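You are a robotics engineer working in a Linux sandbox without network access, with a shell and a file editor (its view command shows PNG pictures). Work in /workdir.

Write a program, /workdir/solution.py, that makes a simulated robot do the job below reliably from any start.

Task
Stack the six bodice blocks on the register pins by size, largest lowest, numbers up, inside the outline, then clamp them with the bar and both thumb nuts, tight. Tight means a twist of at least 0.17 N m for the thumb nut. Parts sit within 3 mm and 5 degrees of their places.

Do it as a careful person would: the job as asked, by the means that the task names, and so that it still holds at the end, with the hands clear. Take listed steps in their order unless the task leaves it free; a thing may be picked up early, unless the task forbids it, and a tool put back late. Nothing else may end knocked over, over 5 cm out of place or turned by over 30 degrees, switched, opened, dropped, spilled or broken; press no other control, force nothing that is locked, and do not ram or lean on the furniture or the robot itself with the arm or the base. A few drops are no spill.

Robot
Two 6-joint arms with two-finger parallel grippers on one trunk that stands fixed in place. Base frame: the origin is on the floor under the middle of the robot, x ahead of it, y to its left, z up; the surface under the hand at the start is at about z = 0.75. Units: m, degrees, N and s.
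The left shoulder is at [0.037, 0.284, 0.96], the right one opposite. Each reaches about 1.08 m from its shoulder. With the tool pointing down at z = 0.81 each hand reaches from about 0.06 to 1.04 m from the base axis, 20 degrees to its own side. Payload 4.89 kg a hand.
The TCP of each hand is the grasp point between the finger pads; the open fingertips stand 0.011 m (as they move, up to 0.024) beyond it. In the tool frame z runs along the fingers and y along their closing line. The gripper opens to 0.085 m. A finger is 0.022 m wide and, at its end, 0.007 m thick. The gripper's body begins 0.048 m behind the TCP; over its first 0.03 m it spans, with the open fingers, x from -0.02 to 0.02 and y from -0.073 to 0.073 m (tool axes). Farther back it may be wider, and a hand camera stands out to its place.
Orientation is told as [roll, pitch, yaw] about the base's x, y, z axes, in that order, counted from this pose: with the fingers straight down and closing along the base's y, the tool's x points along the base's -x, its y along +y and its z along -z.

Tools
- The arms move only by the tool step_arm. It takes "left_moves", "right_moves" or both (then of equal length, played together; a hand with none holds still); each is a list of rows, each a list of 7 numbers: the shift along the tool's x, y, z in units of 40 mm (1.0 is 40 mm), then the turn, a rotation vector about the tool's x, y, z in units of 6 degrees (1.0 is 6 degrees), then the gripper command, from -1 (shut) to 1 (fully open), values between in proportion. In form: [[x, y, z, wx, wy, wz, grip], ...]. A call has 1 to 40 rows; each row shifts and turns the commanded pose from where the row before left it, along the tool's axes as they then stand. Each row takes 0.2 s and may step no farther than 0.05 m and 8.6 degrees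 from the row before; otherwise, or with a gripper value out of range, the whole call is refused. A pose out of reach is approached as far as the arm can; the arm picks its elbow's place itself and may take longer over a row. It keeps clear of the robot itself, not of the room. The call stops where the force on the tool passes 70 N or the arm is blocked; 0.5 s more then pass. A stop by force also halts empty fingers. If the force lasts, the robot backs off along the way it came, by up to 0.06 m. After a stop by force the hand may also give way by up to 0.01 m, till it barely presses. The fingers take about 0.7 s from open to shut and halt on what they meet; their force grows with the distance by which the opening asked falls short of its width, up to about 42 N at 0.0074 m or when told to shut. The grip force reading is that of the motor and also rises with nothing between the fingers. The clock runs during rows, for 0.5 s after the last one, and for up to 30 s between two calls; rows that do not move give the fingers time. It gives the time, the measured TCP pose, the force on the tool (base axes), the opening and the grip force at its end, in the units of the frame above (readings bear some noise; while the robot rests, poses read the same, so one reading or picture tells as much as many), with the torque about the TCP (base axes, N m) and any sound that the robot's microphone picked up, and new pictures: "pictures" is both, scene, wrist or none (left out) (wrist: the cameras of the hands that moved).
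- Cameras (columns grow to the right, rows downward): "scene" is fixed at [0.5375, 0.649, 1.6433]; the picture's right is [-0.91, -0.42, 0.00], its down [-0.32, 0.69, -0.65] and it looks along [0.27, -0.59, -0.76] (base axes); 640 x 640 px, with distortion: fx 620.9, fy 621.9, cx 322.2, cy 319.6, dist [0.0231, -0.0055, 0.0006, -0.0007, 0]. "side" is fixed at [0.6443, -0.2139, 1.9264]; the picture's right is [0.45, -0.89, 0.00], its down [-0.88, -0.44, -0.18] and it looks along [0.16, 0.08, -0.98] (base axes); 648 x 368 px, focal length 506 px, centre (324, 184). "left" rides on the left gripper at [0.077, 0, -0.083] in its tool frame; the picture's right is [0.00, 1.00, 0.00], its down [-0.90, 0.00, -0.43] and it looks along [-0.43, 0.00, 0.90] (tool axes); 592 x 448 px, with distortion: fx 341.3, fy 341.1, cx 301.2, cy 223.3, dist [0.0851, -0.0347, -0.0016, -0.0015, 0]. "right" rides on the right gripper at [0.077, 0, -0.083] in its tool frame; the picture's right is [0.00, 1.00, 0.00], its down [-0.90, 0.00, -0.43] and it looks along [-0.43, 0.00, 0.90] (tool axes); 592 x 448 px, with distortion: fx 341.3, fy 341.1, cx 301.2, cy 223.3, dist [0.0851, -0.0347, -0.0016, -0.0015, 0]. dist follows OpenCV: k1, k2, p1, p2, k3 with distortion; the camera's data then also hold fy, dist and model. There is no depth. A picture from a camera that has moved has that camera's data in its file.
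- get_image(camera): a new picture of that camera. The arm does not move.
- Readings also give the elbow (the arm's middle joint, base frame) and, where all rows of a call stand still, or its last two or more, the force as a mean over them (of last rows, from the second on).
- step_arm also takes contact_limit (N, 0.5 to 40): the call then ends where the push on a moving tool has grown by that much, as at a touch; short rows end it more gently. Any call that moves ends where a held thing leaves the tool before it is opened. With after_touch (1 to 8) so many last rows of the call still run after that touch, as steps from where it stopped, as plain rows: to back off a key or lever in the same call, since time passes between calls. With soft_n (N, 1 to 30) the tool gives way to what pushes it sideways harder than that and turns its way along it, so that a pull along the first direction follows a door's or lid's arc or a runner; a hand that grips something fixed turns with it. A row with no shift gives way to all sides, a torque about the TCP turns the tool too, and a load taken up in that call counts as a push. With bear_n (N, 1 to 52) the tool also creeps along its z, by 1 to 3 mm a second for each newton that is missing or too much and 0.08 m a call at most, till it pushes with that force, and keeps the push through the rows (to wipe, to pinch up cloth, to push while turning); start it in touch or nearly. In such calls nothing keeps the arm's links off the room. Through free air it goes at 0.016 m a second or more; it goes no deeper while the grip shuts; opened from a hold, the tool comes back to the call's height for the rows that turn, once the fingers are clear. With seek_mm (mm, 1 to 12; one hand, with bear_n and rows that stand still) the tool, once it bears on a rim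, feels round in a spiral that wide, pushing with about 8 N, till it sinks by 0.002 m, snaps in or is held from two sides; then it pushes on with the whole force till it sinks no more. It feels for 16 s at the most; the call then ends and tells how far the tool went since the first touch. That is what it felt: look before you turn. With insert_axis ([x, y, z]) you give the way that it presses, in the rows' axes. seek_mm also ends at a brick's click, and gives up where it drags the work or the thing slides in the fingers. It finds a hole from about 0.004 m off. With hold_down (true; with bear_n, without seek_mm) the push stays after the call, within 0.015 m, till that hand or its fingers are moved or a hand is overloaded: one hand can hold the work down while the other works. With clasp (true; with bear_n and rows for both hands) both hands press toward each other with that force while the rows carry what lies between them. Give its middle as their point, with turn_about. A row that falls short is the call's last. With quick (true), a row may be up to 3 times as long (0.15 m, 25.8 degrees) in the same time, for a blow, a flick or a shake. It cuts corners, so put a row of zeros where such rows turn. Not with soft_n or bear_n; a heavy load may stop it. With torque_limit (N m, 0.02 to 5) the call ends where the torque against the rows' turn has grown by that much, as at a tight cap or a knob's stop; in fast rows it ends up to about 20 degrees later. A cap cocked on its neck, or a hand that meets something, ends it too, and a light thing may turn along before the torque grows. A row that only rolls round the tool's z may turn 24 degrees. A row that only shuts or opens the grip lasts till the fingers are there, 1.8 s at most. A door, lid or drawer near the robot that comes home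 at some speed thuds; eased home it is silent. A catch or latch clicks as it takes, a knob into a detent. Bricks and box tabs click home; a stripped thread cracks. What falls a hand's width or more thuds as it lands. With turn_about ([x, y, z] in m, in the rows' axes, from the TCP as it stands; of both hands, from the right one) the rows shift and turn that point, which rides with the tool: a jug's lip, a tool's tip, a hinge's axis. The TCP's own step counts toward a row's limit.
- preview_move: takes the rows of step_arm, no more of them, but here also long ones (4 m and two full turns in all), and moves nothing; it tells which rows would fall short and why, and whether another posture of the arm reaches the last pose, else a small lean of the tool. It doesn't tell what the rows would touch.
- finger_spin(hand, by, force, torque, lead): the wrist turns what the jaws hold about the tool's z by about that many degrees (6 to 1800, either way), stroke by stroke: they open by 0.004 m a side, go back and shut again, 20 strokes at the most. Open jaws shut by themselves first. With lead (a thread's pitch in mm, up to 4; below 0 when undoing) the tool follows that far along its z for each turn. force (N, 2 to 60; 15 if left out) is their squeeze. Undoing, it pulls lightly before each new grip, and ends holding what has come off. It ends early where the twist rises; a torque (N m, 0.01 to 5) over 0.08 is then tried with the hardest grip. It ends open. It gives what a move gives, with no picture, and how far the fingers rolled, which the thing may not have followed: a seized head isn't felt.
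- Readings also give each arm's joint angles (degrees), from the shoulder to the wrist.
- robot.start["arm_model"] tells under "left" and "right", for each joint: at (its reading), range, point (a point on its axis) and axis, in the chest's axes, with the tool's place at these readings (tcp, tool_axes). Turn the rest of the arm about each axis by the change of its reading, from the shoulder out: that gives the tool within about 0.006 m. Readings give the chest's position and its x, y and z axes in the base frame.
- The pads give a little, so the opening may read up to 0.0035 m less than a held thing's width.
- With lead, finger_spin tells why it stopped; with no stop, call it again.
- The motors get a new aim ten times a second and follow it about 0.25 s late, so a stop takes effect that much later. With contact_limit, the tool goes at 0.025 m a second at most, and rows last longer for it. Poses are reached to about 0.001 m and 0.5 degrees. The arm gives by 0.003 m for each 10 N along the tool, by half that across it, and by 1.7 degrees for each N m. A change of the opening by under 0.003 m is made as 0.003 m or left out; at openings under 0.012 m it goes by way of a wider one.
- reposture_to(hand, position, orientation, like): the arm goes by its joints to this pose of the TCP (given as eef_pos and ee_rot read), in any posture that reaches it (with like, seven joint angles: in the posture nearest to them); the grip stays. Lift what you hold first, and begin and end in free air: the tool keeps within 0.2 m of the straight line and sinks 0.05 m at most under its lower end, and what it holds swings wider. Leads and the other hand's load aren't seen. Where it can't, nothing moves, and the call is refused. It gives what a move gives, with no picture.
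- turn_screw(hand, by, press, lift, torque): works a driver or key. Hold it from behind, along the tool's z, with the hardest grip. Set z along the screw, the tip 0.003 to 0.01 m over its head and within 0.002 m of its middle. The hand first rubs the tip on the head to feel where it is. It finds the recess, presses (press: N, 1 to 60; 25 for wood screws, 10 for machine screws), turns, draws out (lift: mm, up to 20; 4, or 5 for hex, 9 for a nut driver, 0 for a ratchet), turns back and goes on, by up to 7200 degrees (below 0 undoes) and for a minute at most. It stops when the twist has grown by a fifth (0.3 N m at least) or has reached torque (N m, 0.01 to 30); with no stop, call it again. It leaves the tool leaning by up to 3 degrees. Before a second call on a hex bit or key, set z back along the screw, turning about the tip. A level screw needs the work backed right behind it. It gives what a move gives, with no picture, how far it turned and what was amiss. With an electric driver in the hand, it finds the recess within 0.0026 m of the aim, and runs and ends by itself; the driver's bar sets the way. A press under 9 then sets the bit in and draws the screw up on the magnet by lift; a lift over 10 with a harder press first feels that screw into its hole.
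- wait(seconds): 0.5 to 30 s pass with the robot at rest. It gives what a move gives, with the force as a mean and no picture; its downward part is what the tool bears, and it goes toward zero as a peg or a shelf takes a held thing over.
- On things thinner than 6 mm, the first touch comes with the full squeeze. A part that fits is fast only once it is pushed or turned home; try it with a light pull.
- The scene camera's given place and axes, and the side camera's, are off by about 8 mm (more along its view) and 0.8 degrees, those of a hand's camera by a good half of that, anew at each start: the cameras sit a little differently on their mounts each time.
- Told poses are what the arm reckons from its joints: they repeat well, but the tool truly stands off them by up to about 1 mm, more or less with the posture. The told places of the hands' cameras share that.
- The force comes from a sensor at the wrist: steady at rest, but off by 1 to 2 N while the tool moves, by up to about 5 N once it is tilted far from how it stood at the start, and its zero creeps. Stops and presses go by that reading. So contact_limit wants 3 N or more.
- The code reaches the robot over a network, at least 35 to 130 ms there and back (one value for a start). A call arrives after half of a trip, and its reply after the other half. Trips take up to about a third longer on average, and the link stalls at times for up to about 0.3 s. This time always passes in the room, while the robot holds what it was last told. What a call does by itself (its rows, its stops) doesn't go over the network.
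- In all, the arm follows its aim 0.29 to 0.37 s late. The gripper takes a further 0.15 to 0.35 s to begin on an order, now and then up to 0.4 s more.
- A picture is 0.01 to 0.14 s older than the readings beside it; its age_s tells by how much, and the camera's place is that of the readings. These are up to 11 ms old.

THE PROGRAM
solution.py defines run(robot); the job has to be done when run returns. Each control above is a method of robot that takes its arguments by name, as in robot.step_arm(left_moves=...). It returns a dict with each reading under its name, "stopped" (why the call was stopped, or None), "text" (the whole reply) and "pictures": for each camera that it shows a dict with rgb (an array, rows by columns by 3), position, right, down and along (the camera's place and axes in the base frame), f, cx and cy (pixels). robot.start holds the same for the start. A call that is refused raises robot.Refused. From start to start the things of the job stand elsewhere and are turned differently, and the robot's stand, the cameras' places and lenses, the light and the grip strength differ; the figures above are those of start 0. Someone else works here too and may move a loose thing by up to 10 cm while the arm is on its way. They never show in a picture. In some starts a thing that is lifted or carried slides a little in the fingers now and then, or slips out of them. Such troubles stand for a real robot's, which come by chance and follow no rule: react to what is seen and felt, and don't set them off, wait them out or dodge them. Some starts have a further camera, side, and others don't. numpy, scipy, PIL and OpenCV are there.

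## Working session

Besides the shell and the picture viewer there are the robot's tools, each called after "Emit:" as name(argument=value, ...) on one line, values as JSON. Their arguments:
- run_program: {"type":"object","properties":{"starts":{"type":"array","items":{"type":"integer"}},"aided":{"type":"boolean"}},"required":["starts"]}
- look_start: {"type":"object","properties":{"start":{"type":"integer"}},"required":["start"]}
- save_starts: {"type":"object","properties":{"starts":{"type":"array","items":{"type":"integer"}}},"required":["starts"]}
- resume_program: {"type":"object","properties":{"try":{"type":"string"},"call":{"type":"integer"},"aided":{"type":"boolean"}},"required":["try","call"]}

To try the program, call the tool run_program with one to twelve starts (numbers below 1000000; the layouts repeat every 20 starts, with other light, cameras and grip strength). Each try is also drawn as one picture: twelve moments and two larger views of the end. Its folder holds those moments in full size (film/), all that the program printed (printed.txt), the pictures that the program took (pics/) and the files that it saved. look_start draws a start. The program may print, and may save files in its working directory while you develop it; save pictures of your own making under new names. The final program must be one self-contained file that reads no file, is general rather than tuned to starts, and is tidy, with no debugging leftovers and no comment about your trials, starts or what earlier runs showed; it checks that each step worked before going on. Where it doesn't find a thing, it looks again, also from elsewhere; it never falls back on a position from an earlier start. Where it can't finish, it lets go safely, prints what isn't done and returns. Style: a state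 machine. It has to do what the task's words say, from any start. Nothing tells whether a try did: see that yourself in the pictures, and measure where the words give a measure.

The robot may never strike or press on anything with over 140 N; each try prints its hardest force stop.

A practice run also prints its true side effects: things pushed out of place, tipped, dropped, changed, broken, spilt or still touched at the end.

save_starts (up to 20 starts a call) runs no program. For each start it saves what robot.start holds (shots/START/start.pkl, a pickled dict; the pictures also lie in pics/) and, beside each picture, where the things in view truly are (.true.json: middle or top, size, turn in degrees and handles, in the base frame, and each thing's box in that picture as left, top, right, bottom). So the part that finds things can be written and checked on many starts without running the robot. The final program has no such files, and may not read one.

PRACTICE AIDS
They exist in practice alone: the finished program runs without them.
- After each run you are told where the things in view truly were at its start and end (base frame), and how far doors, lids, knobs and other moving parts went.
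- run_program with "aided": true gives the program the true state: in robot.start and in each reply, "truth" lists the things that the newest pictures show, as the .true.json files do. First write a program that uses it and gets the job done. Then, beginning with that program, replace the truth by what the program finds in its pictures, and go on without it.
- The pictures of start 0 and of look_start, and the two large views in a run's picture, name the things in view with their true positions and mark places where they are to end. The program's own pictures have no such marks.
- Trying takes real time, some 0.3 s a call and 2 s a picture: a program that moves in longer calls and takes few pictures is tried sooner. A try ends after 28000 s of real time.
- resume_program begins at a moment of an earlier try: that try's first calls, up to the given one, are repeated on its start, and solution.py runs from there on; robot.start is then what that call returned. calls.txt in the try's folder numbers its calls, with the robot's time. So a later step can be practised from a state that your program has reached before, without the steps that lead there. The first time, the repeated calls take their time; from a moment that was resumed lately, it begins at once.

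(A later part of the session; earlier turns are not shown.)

View /workdir/v/m0.png

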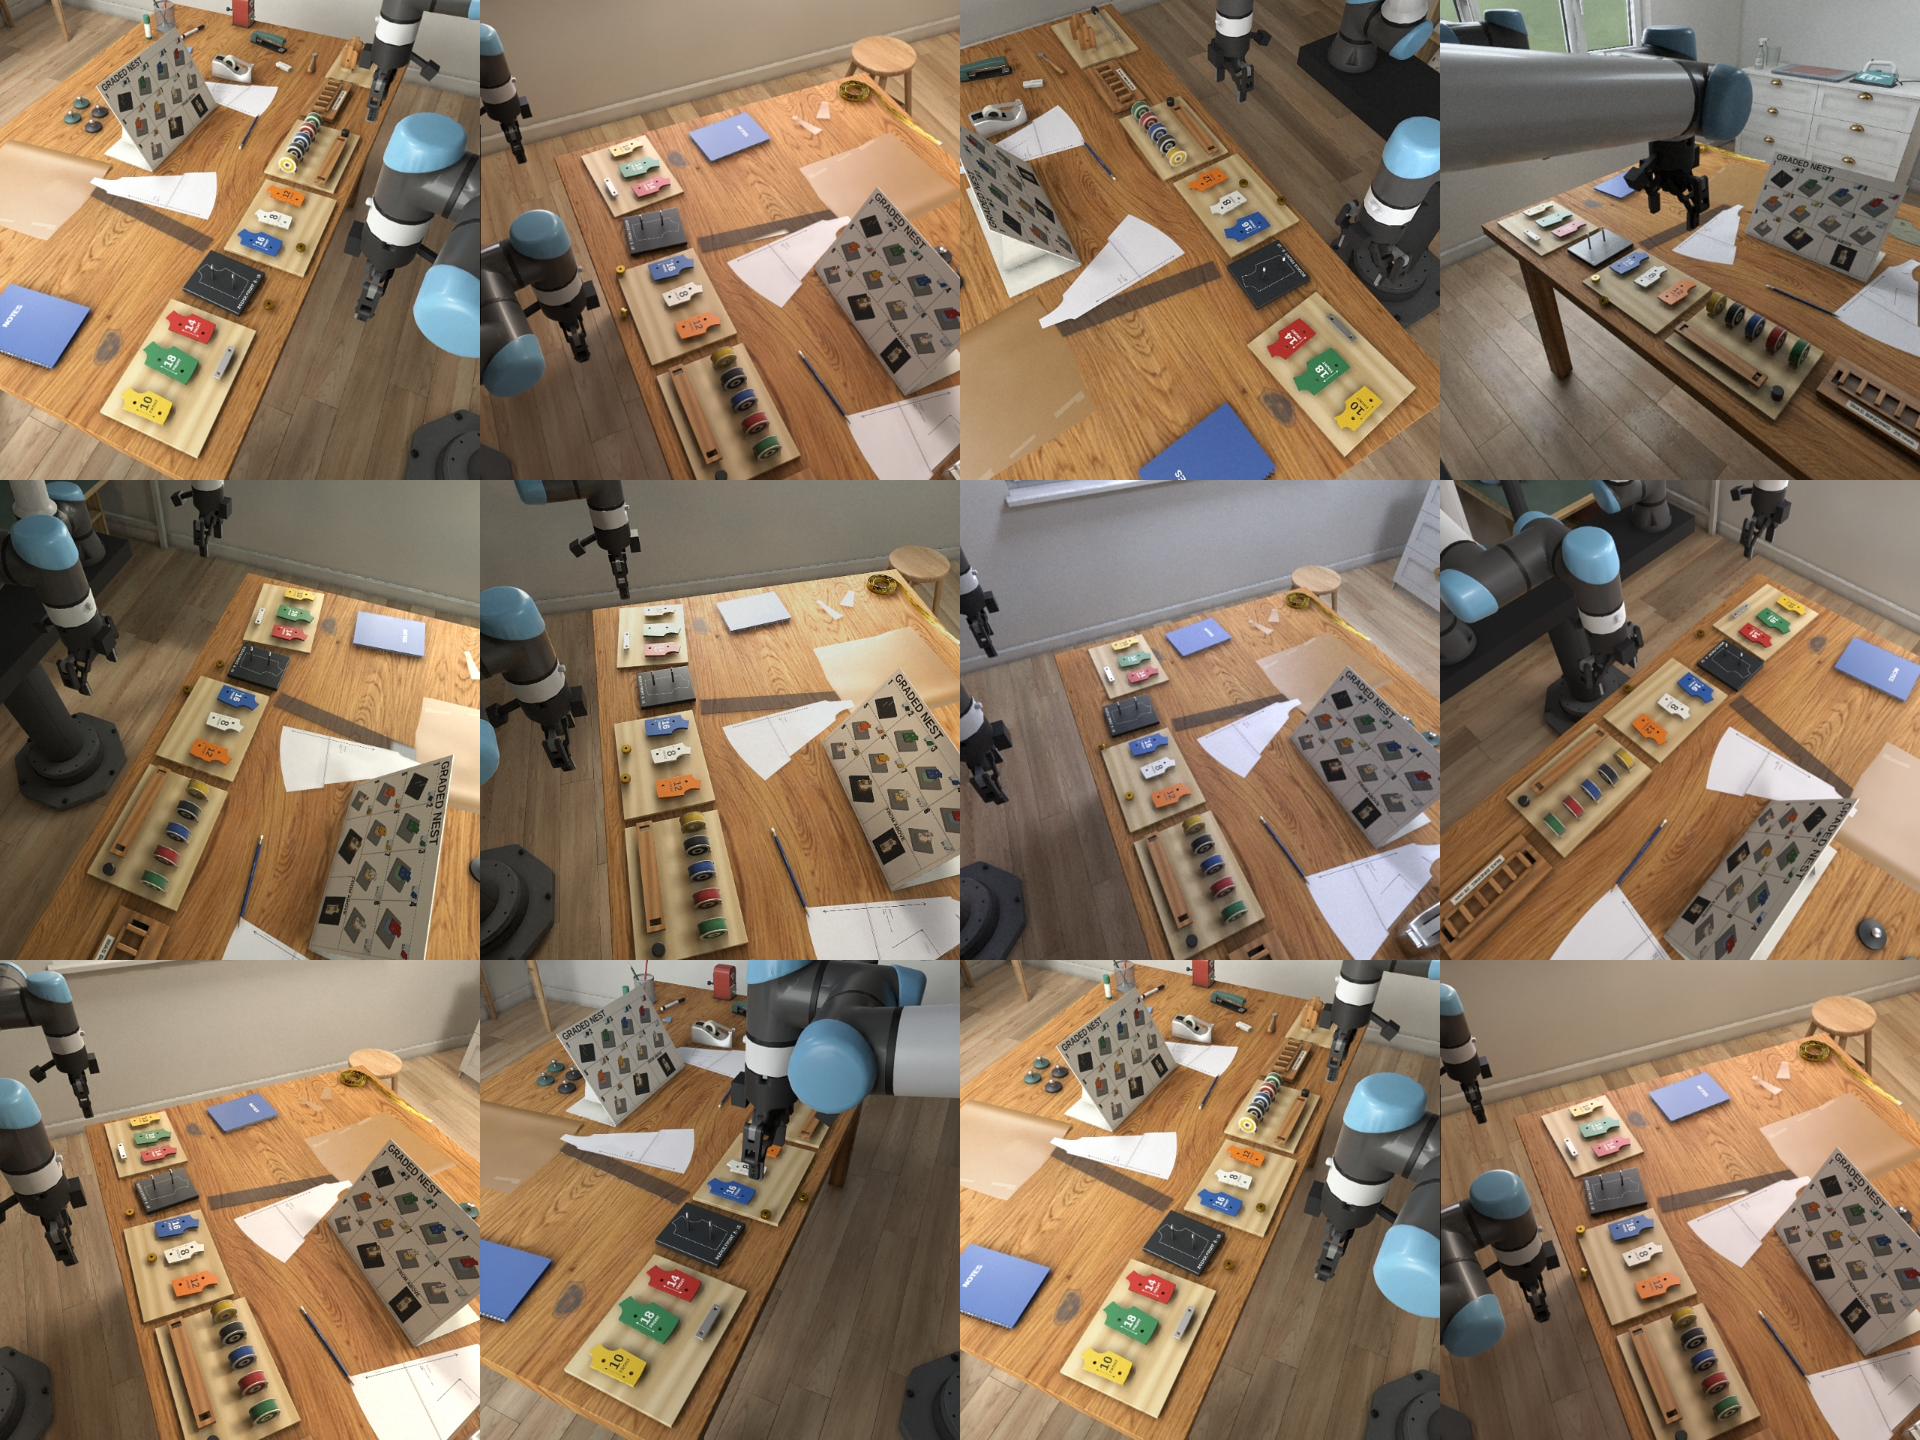

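View /workdir/v/m1.png

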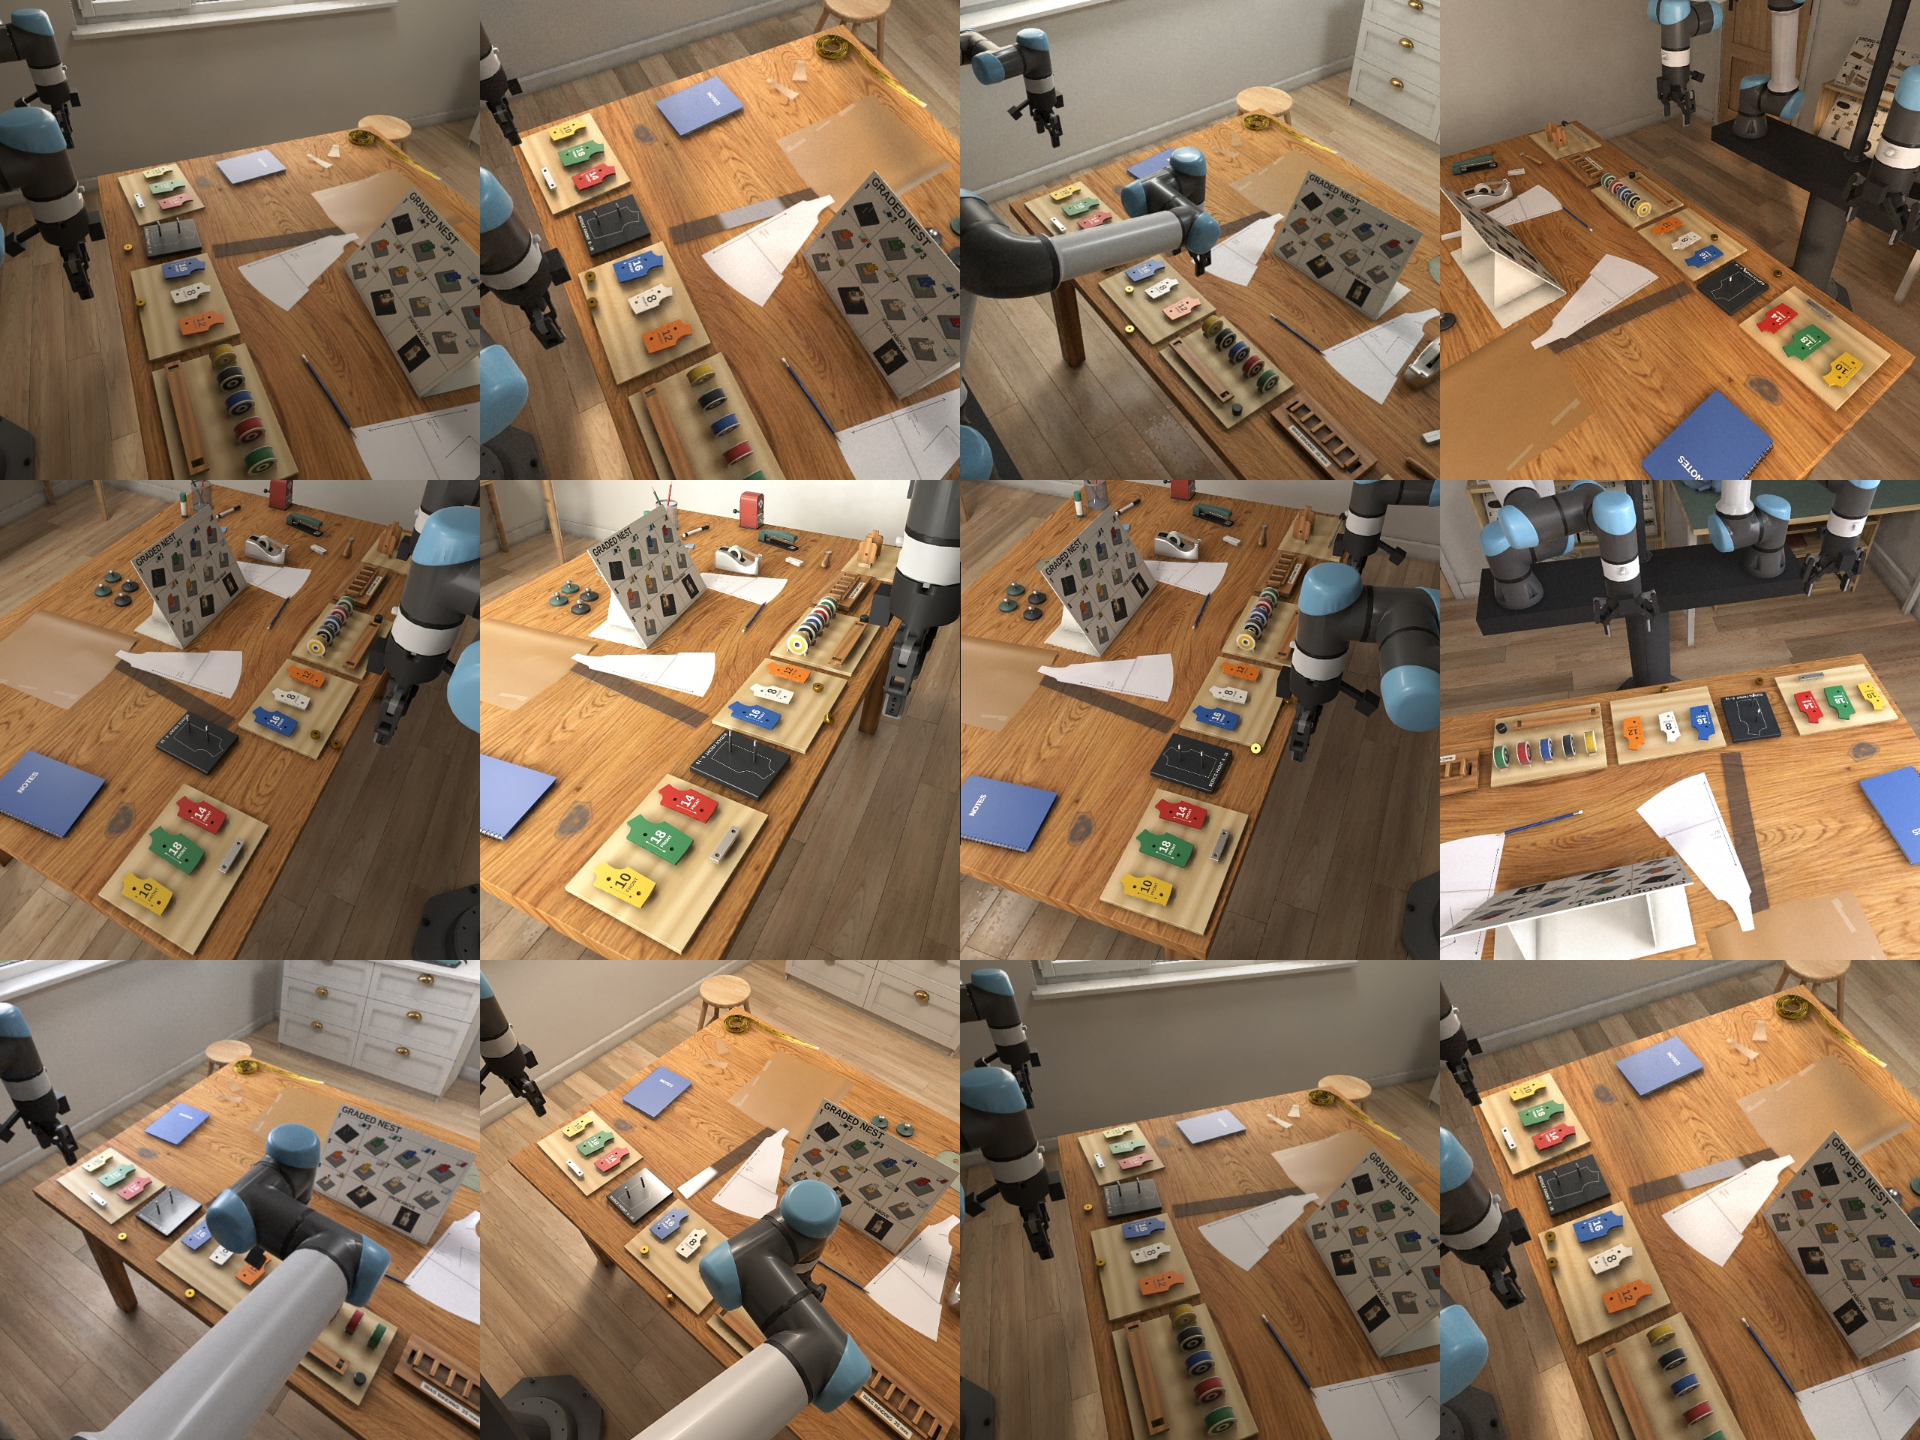

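```bash
cd /workdir; mkdir -p dev; cat > dev/base0.py <<'E'
import numpy as np, cv2, pickle
from scipy.spatial.transform import Rotation as Rot
R0=np.diag([-1.,1,-1])
def rot(rpy): return Rot.from_euler('xyz',rpy,degrees=True).as_matrix()@R0
class Arm:
    def __init__(s,robot,side):
        s.r=robot; s.side=side; s.grip=1.0; s.last=robot.start; s.sync()
    def sync(s):
        s.p=np.array(s.last[s.side+'_eef_pos'],float); s.R=rot(s.last[s.side+'_ee_rot'])
    def rows(s,p,R,grip=None,step=0.04,turn=8,n=1):
        if grip is not None: s.grip=grip
        p=np.array(p,float)
        rv=Rot.from_matrix(s.R.T@R).as_rotvec()
        n=int(max(n,np.ceil(np.linalg.norm(p-s.p)/step),np.ceil(np.degrees(np.linalg.norm(rv))/turn)))
        out=[];Rc=s.R
        for i in range(n):
            out.append([*(Rc.T@(p-s.p)/n/0.04),*(np.degrees(rv)/n/6),s.grip])
            Rc=Rc@Rot.from_rotvec(rv/n).as_matrix()
        s.p=p;s.R=R
        return [[float(x) for x in r] for r in out]
    def go(s,p,R=None,grip=None,step=0.04,turn=8,n=1,hold=0,**kw):
        rows=s.rows(p,s.R if R is None else R,grip,step,turn,n)+[[0,0,0,0,0,0,s.grip]]*hold
        s.last=s.r.step_arm(**{s.side+'_moves':rows},**kw)
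        s.show()
        return s.last
    def show(s,tag=''):
        l=s.last;k=s.side
        print(tag,k,'t',l['clock'],'cmd',s.p.round(4),'pos',l[k+'_eef_pos'],l[k+'_ee_rot'],'F',l[k+'_contact_force'],'T',l[k+'_torque'],'w',l[k+'_width'],l[k+'_grip_force'],l['stopped'])
def things(r,name): return [t for t in r['truth'] if t['name']==name]
E
cat dev/base0.py > solution.py; cat >> solution.py <<'E'
def run(robot):
    print(type(robot.start.get('truth')), str(robot.start.get('truth'))[:600])
    L=Arm(robot,'left'); R=Arm(robot,'right')
    r=L.go([0.83,0.32,0.95],rot([0,0,0]),pictures='wrist'); print(r['text'])
    L.go([0.85,0.32,0.83],pictures='wrist')
    L.go([0.85,0.232,0.83],pictures='wrist')
    L.go([0.85,0.417,0.83],pictures='wrist')
    L.go([0.743,0.279,0.83],pictures='wrist')
    L.go([0.743,0.279,0.87])
    L.go([0.835,0.092,0.87],pictures='wrist')
    L.go([0.835,0.092,0.87],rot([0,0,90]),pictures='wrist')
    L.go([0.716,0.107,0.87],rot([0,0,0]))
    L.go([0.716,0.107,0.80],pictures='wrist')
    L.go([0.716,0.107,0.87])
    L.go([0.716,0.107,0.87],grip=-1,hold=5,pictures='wrist')
    L.go([0.6,0.35,1.0],grip=1)
    R.go([0.81,-0.05,0.95],rot([0,0,0]),pictures='wrist')
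    R.go([0.81,-0.05,0.83],pictures='wrist')
    R.go([0.81,-0.138,0.83],pictures='wrist')
    R.go([0.81,-0.233,0.83],pictures='wrist')
    R.go([0.81,-0.233,0.95])
    R.go([0.98,-0.25,0.98],rot([0,-35,0]),pictures='both')
E
```

```text
(no output)
```

Emit:
run_program(starts=[0], aided=true)

```text
start 0: the program ran to its end; ended at 35 s after 19 calls; force stops 0; side effects: none; picture: runs/002_start0/film.png
truly, at the start (base frame, m): register plate middle [0.835, 0.092, 0.785], turned -94.0 degrees; bodice block middle [0.849, 0.32, 0.77], turned -92.0 degrees; bodice block middle [0.808, -0.05, 0.77], turned -91.0 degrees; bodice block middle [0.85, 0.232, 0.77], turned -88.0 degrees; bodice block middle [0.808, -0.233, 0.77], turned -90.0 degrees; bodice block middle [0.844, 0.417, 0.77], turned -87.0 degrees; bodice block middle [0.806, -0.138, 0.77], turned -86.0 degrees; clamp bar middle [0.743, 0.279, 0.771], turned 1.0 degrees; thumb nut middle [0.716, 0.107, 0.757], turned 68.0 degrees; thumb nut middle [0.705, -0.074, 0.766], turned -105.0 degrees; top rail middle [0.738, -0.425, 0.772], turned -90.0 degrees; binding reel middle [0.841, -0.342, 0.786], turned 0.0 degrees; nut parts board middle [0.778, -0.142, 0.758], turned -89.0 degrees; binding reel middle [0.841, -0.396, 0.786], turned 0.0 degrees; binding reel middle [0.841, -0.45, 0.786], turned 0.0 degrees; reel parts board middle [0.798, -0.45, 0.758], turned -90.0 degrees
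truly, at the end (base frame, m): register plate middle [0.835, 0.092, 0.785], turned -94.0 degrees; bodice block middle [0.849, 0.32, 0.77], turned -92.0 degrees; bodice block middle [0.808, -0.05, 0.77], turned -91.0 degrees; bodice block middle [0.85, 0.232, 0.77], turned -88.0 degrees; bodice block middle [0.808, -0.233, 0.77], turned -90.0 degrees; bodice block middle [0.844, 0.417, 0.77], turned -87.0 degrees; bodice block middle [0.806, -0.138, 0.77], turned -86.0 degrees; clamp bar middle [0.743, 0.279, 0.771], turned 1.0 degrees; thumb nut middle [0.716, 0.107, 0.757], turned 68.0 degrees; thumb nut middle [0.705, -0.074, 0.766], turned -105.0 degrees; binding reel middle [0.841, -0.342, 0.786], turned 0.0 degrees; binding reel middle [0.841, -0.396, 0.786], turned 0.0 degrees; back pattern piece middle [1.119, -0.13, 0.751], its own corners [[0.966, -0.076, 0.75], [1.032, -0.257, 0.75], [1.335, -0.088, 0.753], [1.335, -0.063, 0.753]], 100% lying open; binding reel middle [0.841, -0.45, 0.786], turned 0.0 degrees; pencil middle [1.022, -0.476, 0.754], turned -85.0 degrees; nut parts board middle [0.778, -0.142, 0.758], turned -89.0 degrees
5] [0.0, 0.0, 0.0] F [-0.3, -0.3, 0.2] T [0.05, -0.04, 0.0] w 0.0853 0.0 None
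 left t 5.4 cmd [0.85  0.232 0.83 ] pos [0.8499, 0.2327, 0.8304] [0.1, 0.0, 0.0] F [0.3, 0.3, -0.4] T [-0.04, 0.04, -0.01] w 0.0853 0.0 None
 left t 7.2 cmd [0.85  0.417 0.83 ] pos [0.8495, 0.4181, 0.8304] [-0.1, 0.0, 0.0] F [0.0, 0.0, -0.2] T [0.02, -0.01, 0.0] w 0.0853 0.0 None
 left t 8.8 cmd [0.743 0.279 0.83 ] pos [0.743, 0.2794, 0.83] [0.1, -0.1, 0.0] F [0.1, 0.2, 0.0] T [-0.02, 0.01, 0.0] w 0.0853 0.0 None
 left t 9.9 cmd [0.743 0.279 0.87 ] pos [0.743, 0.2796, 0.8699] [0.0, 0.0, 0.0] F [0.2, 0.4, -0.9] T [-0.05, 0.04, -0.01] w 0.0853 0.0 None
 left t 11.8 cmd [0.835 0.092 0.87 ] pos [0.8347, 0.0928, 0.8707] [0.1, 0.1, 0.0] F [-0.1, 0.2, -0.4] T [-0.04, -0.02, -0.01] w 0.0853 0.1 None
 left t 14.8 cmd [0.835 0.092 0.87 ] pos [0.8347, 0.0931, 0.8703] [0.1, 0.0, 90.0] F [0.0, 0.1, -0.3] T [-0.03, 0.0, -0.01] w 0.0853 0.0 None
 left t 17.9 cmd [0.716 0.107 0.87 ] pos [0.7156, 0.1071, 0.8697] [0.0, -0.2, 0.0] F [0.2, 0.2, -0.5] T [-0.02, 0.03, -0.01] w 0.0853 0.1 None
 left t 19.0 cmd [0.716 0.107 0.8  ] pos [0.7157, 0.1071, 0.8007] [-0.1, -0.1, 0.1] F [-0.3, 0.0, 0.3] T [-0.01, -0.04, 0.0] w 0.0853 0.1 None
 left t 20.0 cmd [0.716 0.107 0.87 ] pos [0.7152, 0.1072, 0.8702] [-0.1, -0.2, 0.1] F [0.0, 0.0, -0.4] T [-0.01, 0.0, -0.01] w 0.0853 0.3 None
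 left t 22.7 cmd [0.716 0.107 0.87 ] pos [0.716, 0.1075, 0.8707] [-0.1, -0.1, 0.1] F [-0.1, -0.2, -0.4] T [0.03, -0.03, -0.01] w 0.0 31.1 None
 left t 25.8 cmd [0.6  0.35 1.  ] pos [0.5995, 0.35, 1.0] [0.1, 0.0, 0.0] F [-0.2, -0.5, -0.3] T [0.07, -0.04, -0.01] w 0.0853 0.1 None
 right t 28.1 cmd [ 0.81 -0.05  0.95] pos [0.8099, -0.0494, 0.9496] [-0.1, 0.1, 0.0] F [-0.3, 0.0, 0.2] T [0.0, -0.05, 0.01] w 0.0853 0.0 None
 right t 29.4 cmd [ 0.81 -0.05  0.83] pos [0.81, -0.0494, 0.8302] [0.0, 0.0, 0.0] F [-0.1, -0.5, 0.9] T [0.07, -0.03, 0.01] w 0.0853 0.1 None
 right t 30.6 cmd [ 0.81  -0.138  0.83 ] pos [0.8095, -0.138, 0.8298] [0.1, 0.0, 0.0] F [-0.2, 0.8, -0.2] T [-0.12, -0.01, 0.0] w 0.0853 0.1 None
 right t 31.9 cmd [ 0.81  -0.233  0.83 ] pos [0.8096, -0.2327, 0.8295] [0.1, 0.0, 0.0] F [-0.2, 0.4, 0.7] T [-0.06, -0.02, -0.01] w 0.0853 0.1 None
 right t 33.1 cmd [ 0.81  -0.233  0.95 ] pos [0.8102, -0.2325, 0.9496] [0.0, 0.0, 0.0] F [-0.5, 0.2, -0.1] T [-0.02, -0.07, 0.0] w 0.0853 0.2 None
 right t 34.8 cmd [ 0.98 -0.25  0.98] pos [0.9792, -0.2497, 0.9799] [0.0, -34.8, 0.0] F [0.1, 0.3, -0.7] T [-0.01, 0.0, -0.04] w 0.0853 0.0 None
```

```bash
cd /workdir; ls runs/002_start0 runs/002_start0/pics; head -c 3000 runs/002_start0/printed.txt; cat runs/002_start0/calls.txt | cut -c1-200 | head; python3 -c "
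import cv2,glob,numpy as np
fs=sorted(glob.glob('runs/002_start0/pics/*left.png'))
print(fs)
ims=[cv2.imread(f) for f in fs][-9:]
cv2.imwrite('v/a.png',np.vstack([np.hstack(ims[i:i+3]) for i in (0,3,6)]))
"
```

```text
runs/002_start0:
calls.txt
film
film.png
pics
printed.txt
solution.py

runs/002_start0/pics:
000_left.json
000_left.png
000_right.json
000_right.png
000_scene.json
000_scene.png
000_side.json
000_side.png
001_left.json
001_left.png
002_left.json
002_left.png
003_left.json
003_left.png
005_left.json
005_left.png
006_left.json
006_left.png
008_left.json
008_left.png
010_left.json
010_left.png
013_left.json
013_left.png
015_left.json
015_left.png
018_right.json
018_right.png
019_right.json
019_right.png
020_right.json
020_right.png
021_right.json
021_right.png
024_right.json
024_right.png
024_scene.json
024_scene.png
<class 'list'> [{'name': 'register plate', 'centre': [0.835, 0.092, 0.785], 'size': [0.13, 0.15, 0.07], 'yaw': -94.0, 'tilt': 0, 'foot_top_z': [0.75, 0.82]}, {'name': 'bodice block', 'centre': [0.849, 0.32, 0.77], 'size': [0.06, 0.118, 0.006], 'yaw': -92.0, 'tilt': 0, 'foot_top_z': [0.767, 0.773]}, {'name': 'bodice block', 'centre': [0.808, -0.05, 0.77], 'size': [0.057, 0.114, 0.006], 'yaw': -91.0, 'tilt': 0, 'foot_top_z': [0.767, 0.773]}, {'name': 'bodice block', 'centre': [0.85, 0.232, 0.77], 'size': [0.054, 0.11, 0.006], 'yaw': -88.0, 'tilt': 0, 'foot_top_z': [0.767, 0.773]}, {'name': 'bodice block', 'cen
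 left t 2.5 cmd [0.83 0.32 0.95] pos [0.8296, 0.321, 0.9499] [0.0, 0.2, 0.0] F [-0.1, -0.2, -0.4] T [0.03, -0.04, 0.01] w 0.0853 0.0 None
clock: 2.5
left_eef_pos: [0.8296, 0.321, 0.9499]
left_ee_rot: [0.0, 0.2, 0.0]
left_contact_force: [-0.1, -0.2, -0.4]
left_torque: [0.03, -0.04, 0.01]
left_width: 0.0853
left_grip_force: 0.0
left_joint angles: [-2.6, 41.7, 0.0, 60.9, 102.4, 90.0, -2.6]
left_elbow: [0.343, 0.4262, 1.2769]
right_eef_pos: [0.6314, -0.2593, 1.0804]
right_ee_rot: [0.0, 0.0, 0.0]
right_contact_force: [0.1, -0.2, 0.4]
right_torque: [0.02, 0.01, 0.0]
right_width: 0.0853
right_grip_force: 0.1
right_joint angles: [2.7, 12.2, 0.0, 85.6, 97.8, 90.0, 2.7]
right_elbow: [0.149, -0.4091, 1.375]
left joints allow a turn about the tool's z of: [170.0, -170.0]
chest position: [-0.0, -0.0002, 0.9598]
chest axes: [[1.0, 0.0, 0.0], [0.0, 1.0, 0.0001], [0.0, -0.0001, 1.0]]
 left t 3.9 cmd [0.85 0.32 0.83] pos [0.8496, 0.3208, 0.8305] [0.0, 0.0, 0.0] F [-0.3, -0.3, 0.2] T [0.05, -0.04, 0.0] w 0.0853 0.0 None
 left t 5.4 cmd [0.85  0.232 0.83 ] pos [0.8499, 0.2327, 0.8304] [0.1, 0.0, 0.0] F [0.3, 0.3, -0.4] T [-0.04, 0.04, -0.01] w 0.0853 0.0 None
 left t 7.2 cmd [0.85  0.417 0.83 ] pos [0.8495, 0.4181, 0.8304] [-0.1, 0.0, 0.0] F [0.0, 0.0, -0.2] T [0.02, -0.01, 0.0] w 0.0853 0.0 None
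 left t 8.8 cmd [0.743 0.279 0.83 ] pos [0.743, 0.2794, 0.83] [0.1, -0.1, 0.0] F [0.1, 0.2, 0.0] T [-0.02, 0.01, 0.0] w 0.0853 0.0 None
 left t 9.9 cmd [0.743 0.279 0.87 ] pos [0.743, 0.2796, 0.8699] [0.0, 0.0, 0.0] F [0.2, 0.4, -0.9] T [-0.05, 0.04, -0.01] w 0.0853 0.0 None
 left t 11.8 cmd [0.835 0.092 0.87 ] pos [0.8347, 0.0928, 0.8707] [0.1, 0.1, 0.0] F [-0.1, 0.2, -0.4] T [-0.04, -0.02, -0.01] w 0.0853 0.1 None
 left t 14.8 cmd [0.835 0.092 0.87 ] pos [0.8347, 0.0931, 0.8703] [0.1, 0.0, 90.0] F [0.0, 0.1, -0.3] T [-0.03, 0.0, -0.01] w 0.0853 0.0 None
 left t 17.9 cmd [0.716 0.107 0.87 ] pos [0.7156, 0.1071, 0.8697] [0.0, -0.2, 0.0] F [0.2, 0.2, -0.5] T [-0.02, 0.03, -0.01] w 0.0853 0.1 None
 left t 19.0 cmd [0.716 0.107 0.8  ] pos [0.7157, 0.1071, 0.8007] [-0.1, -0.1, 0.1] F [-0.3, 0.0, 0.3] T [-0.01, -0.04, 0.0] w 0.0853 0.1 None
 left t 20.0 cmd [0.716 0.107 0.87 ] pos [0.7152, 0.1072, 0.8702] [-0.1, -0.2, 0.1] F [0.0, 0.0, -0.4] T [-0.01, 0.0, -0.01] w 0.0853 0.3 None
 left t 22.7 cmd [0.716 0.107 0.87 ] pos [0.716, 0.1075, 0.8707] [-0.1, -0.1, 0.1] F [-0.1, -01 2.5 s step_arm
2 3.9 s step_arm
3 5.4 s step_arm
4 7.2 s step_arm
5 8.8 s step_arm
6 9.9 s step_arm
7 11.8 s step_arm
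8 14.8 s step_arm
9 17.9 s step_arm
10 19.0 s step_arm
['runs/002_start0/pics/000_left.png', 'runs/002_start0/pics/001_left.png', 'runs/002_start0/pics/002_left.png', 'runs/002_start0/pics/003_left.png', 'runs/002_start0/pics/005_left.png', 'runs/002_start0/pics/006_left.png', 'runs/002_start0/pics/008_left.png', 'runs/002_start0/pics/010_left.png', 'runs/002_start0/pics/013_left.png', 'runs/002_start0/pics/015_left.png']
```

View /workdir/v/a.png

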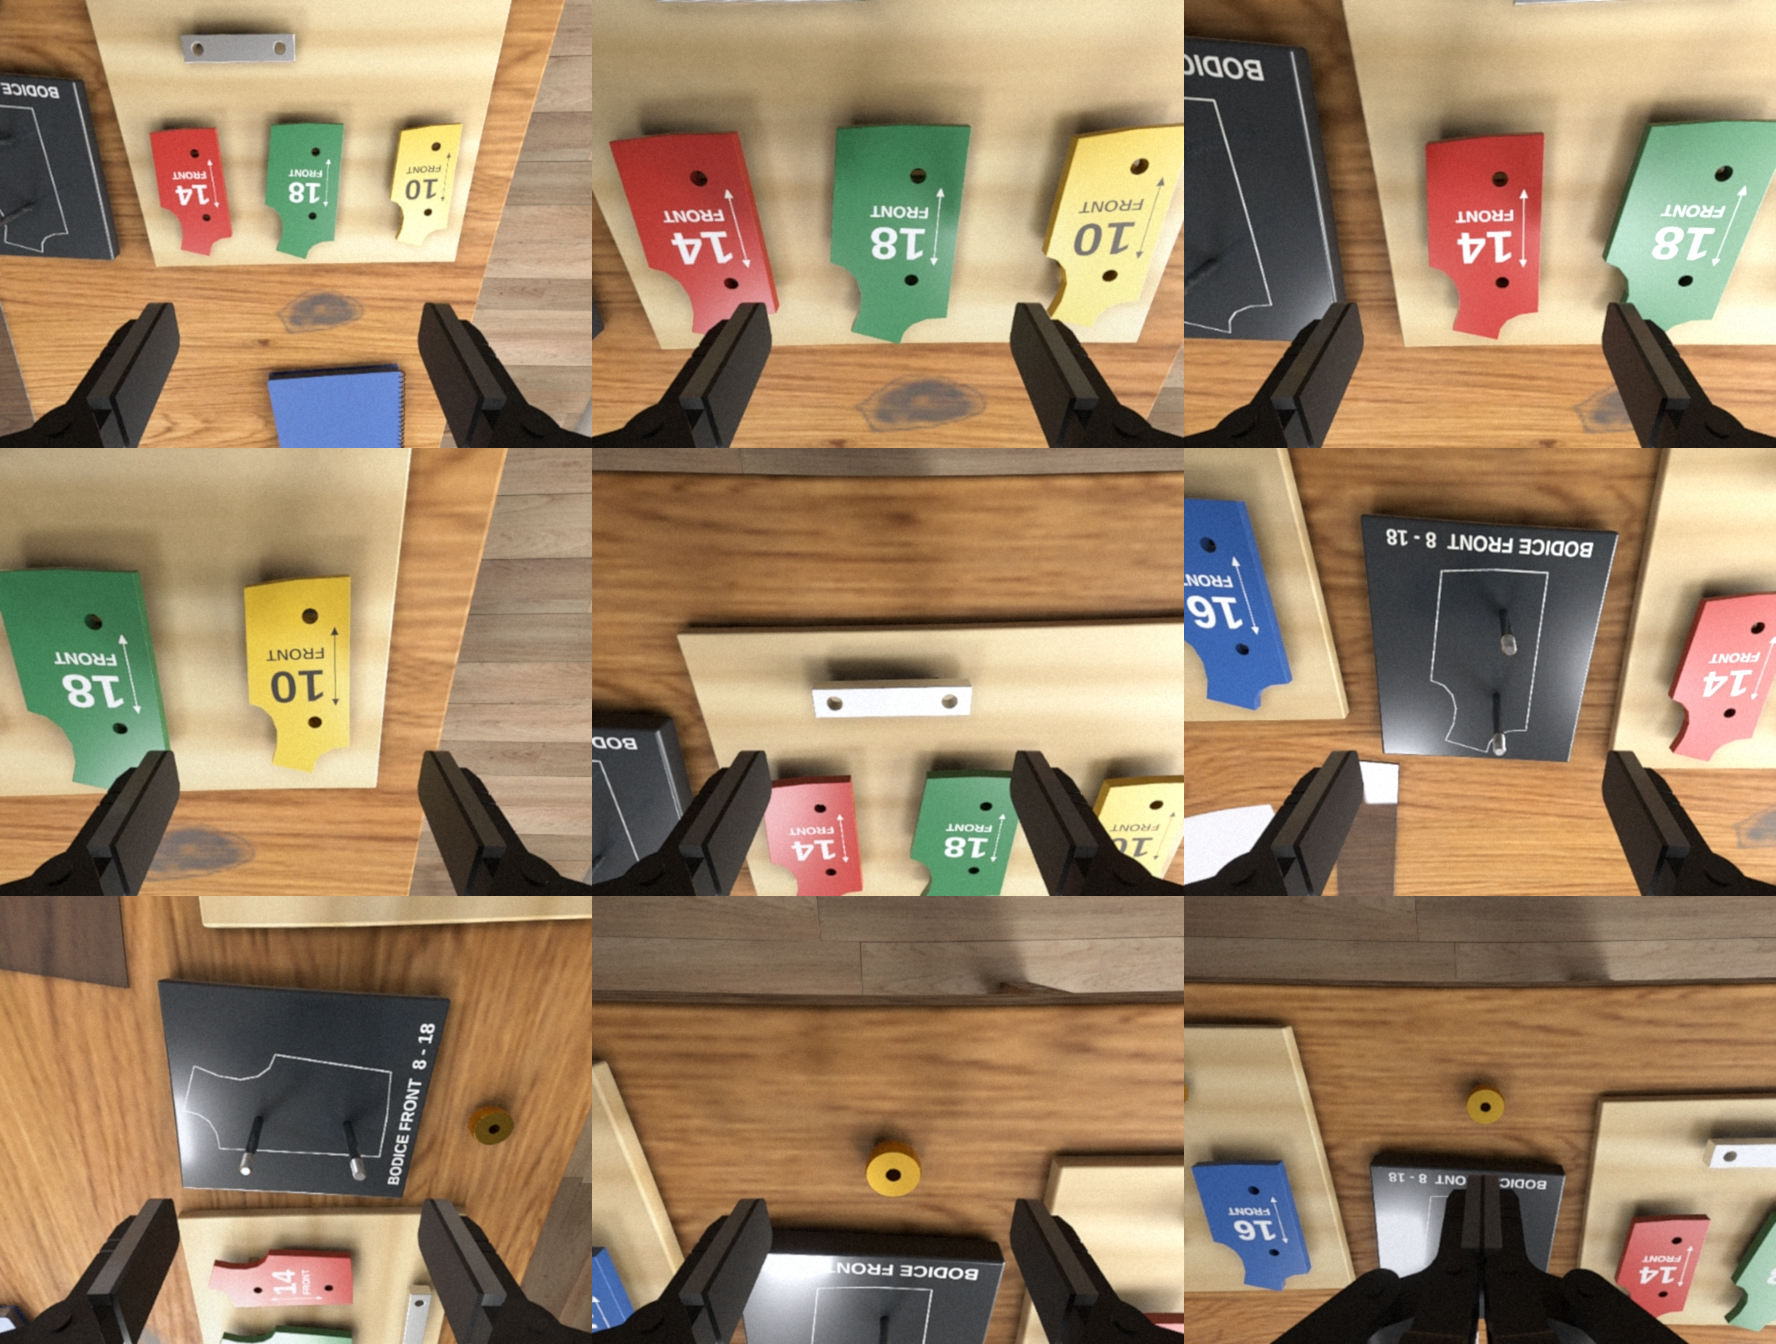

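```bash
cd /workdir; python3 -c "
import cv2,glob,numpy as np
d='runs/002_start0/pics/'
ims=[cv2.imread(d+f+'_right.png') for f in ['018','019','020','021']]
cv2.imwrite('v/a.png',np.vstack([np.hstack(ims[i:i+2]) for i in (0,2)]))
cv2.imwrite('v/b.png',cv2.resize(cv2.imread(d+'024_right.png')[::-1,::-1],None,fx=2.5,fy=2.5,interpolation=cv2.INTER_CUBIC))
a=cv2.imread(d+'010_left.png')[60:320,150:540];b=cv2.imread(d+'008_left.png')[60:320,150:540]
cv2.imwrite('v/c.png',cv2.resize(np.vstack([a,b]),None,fx=3,fy=3,interpolation=cv2.INTER_CUBIC))
"
```

```text
(no output)
```

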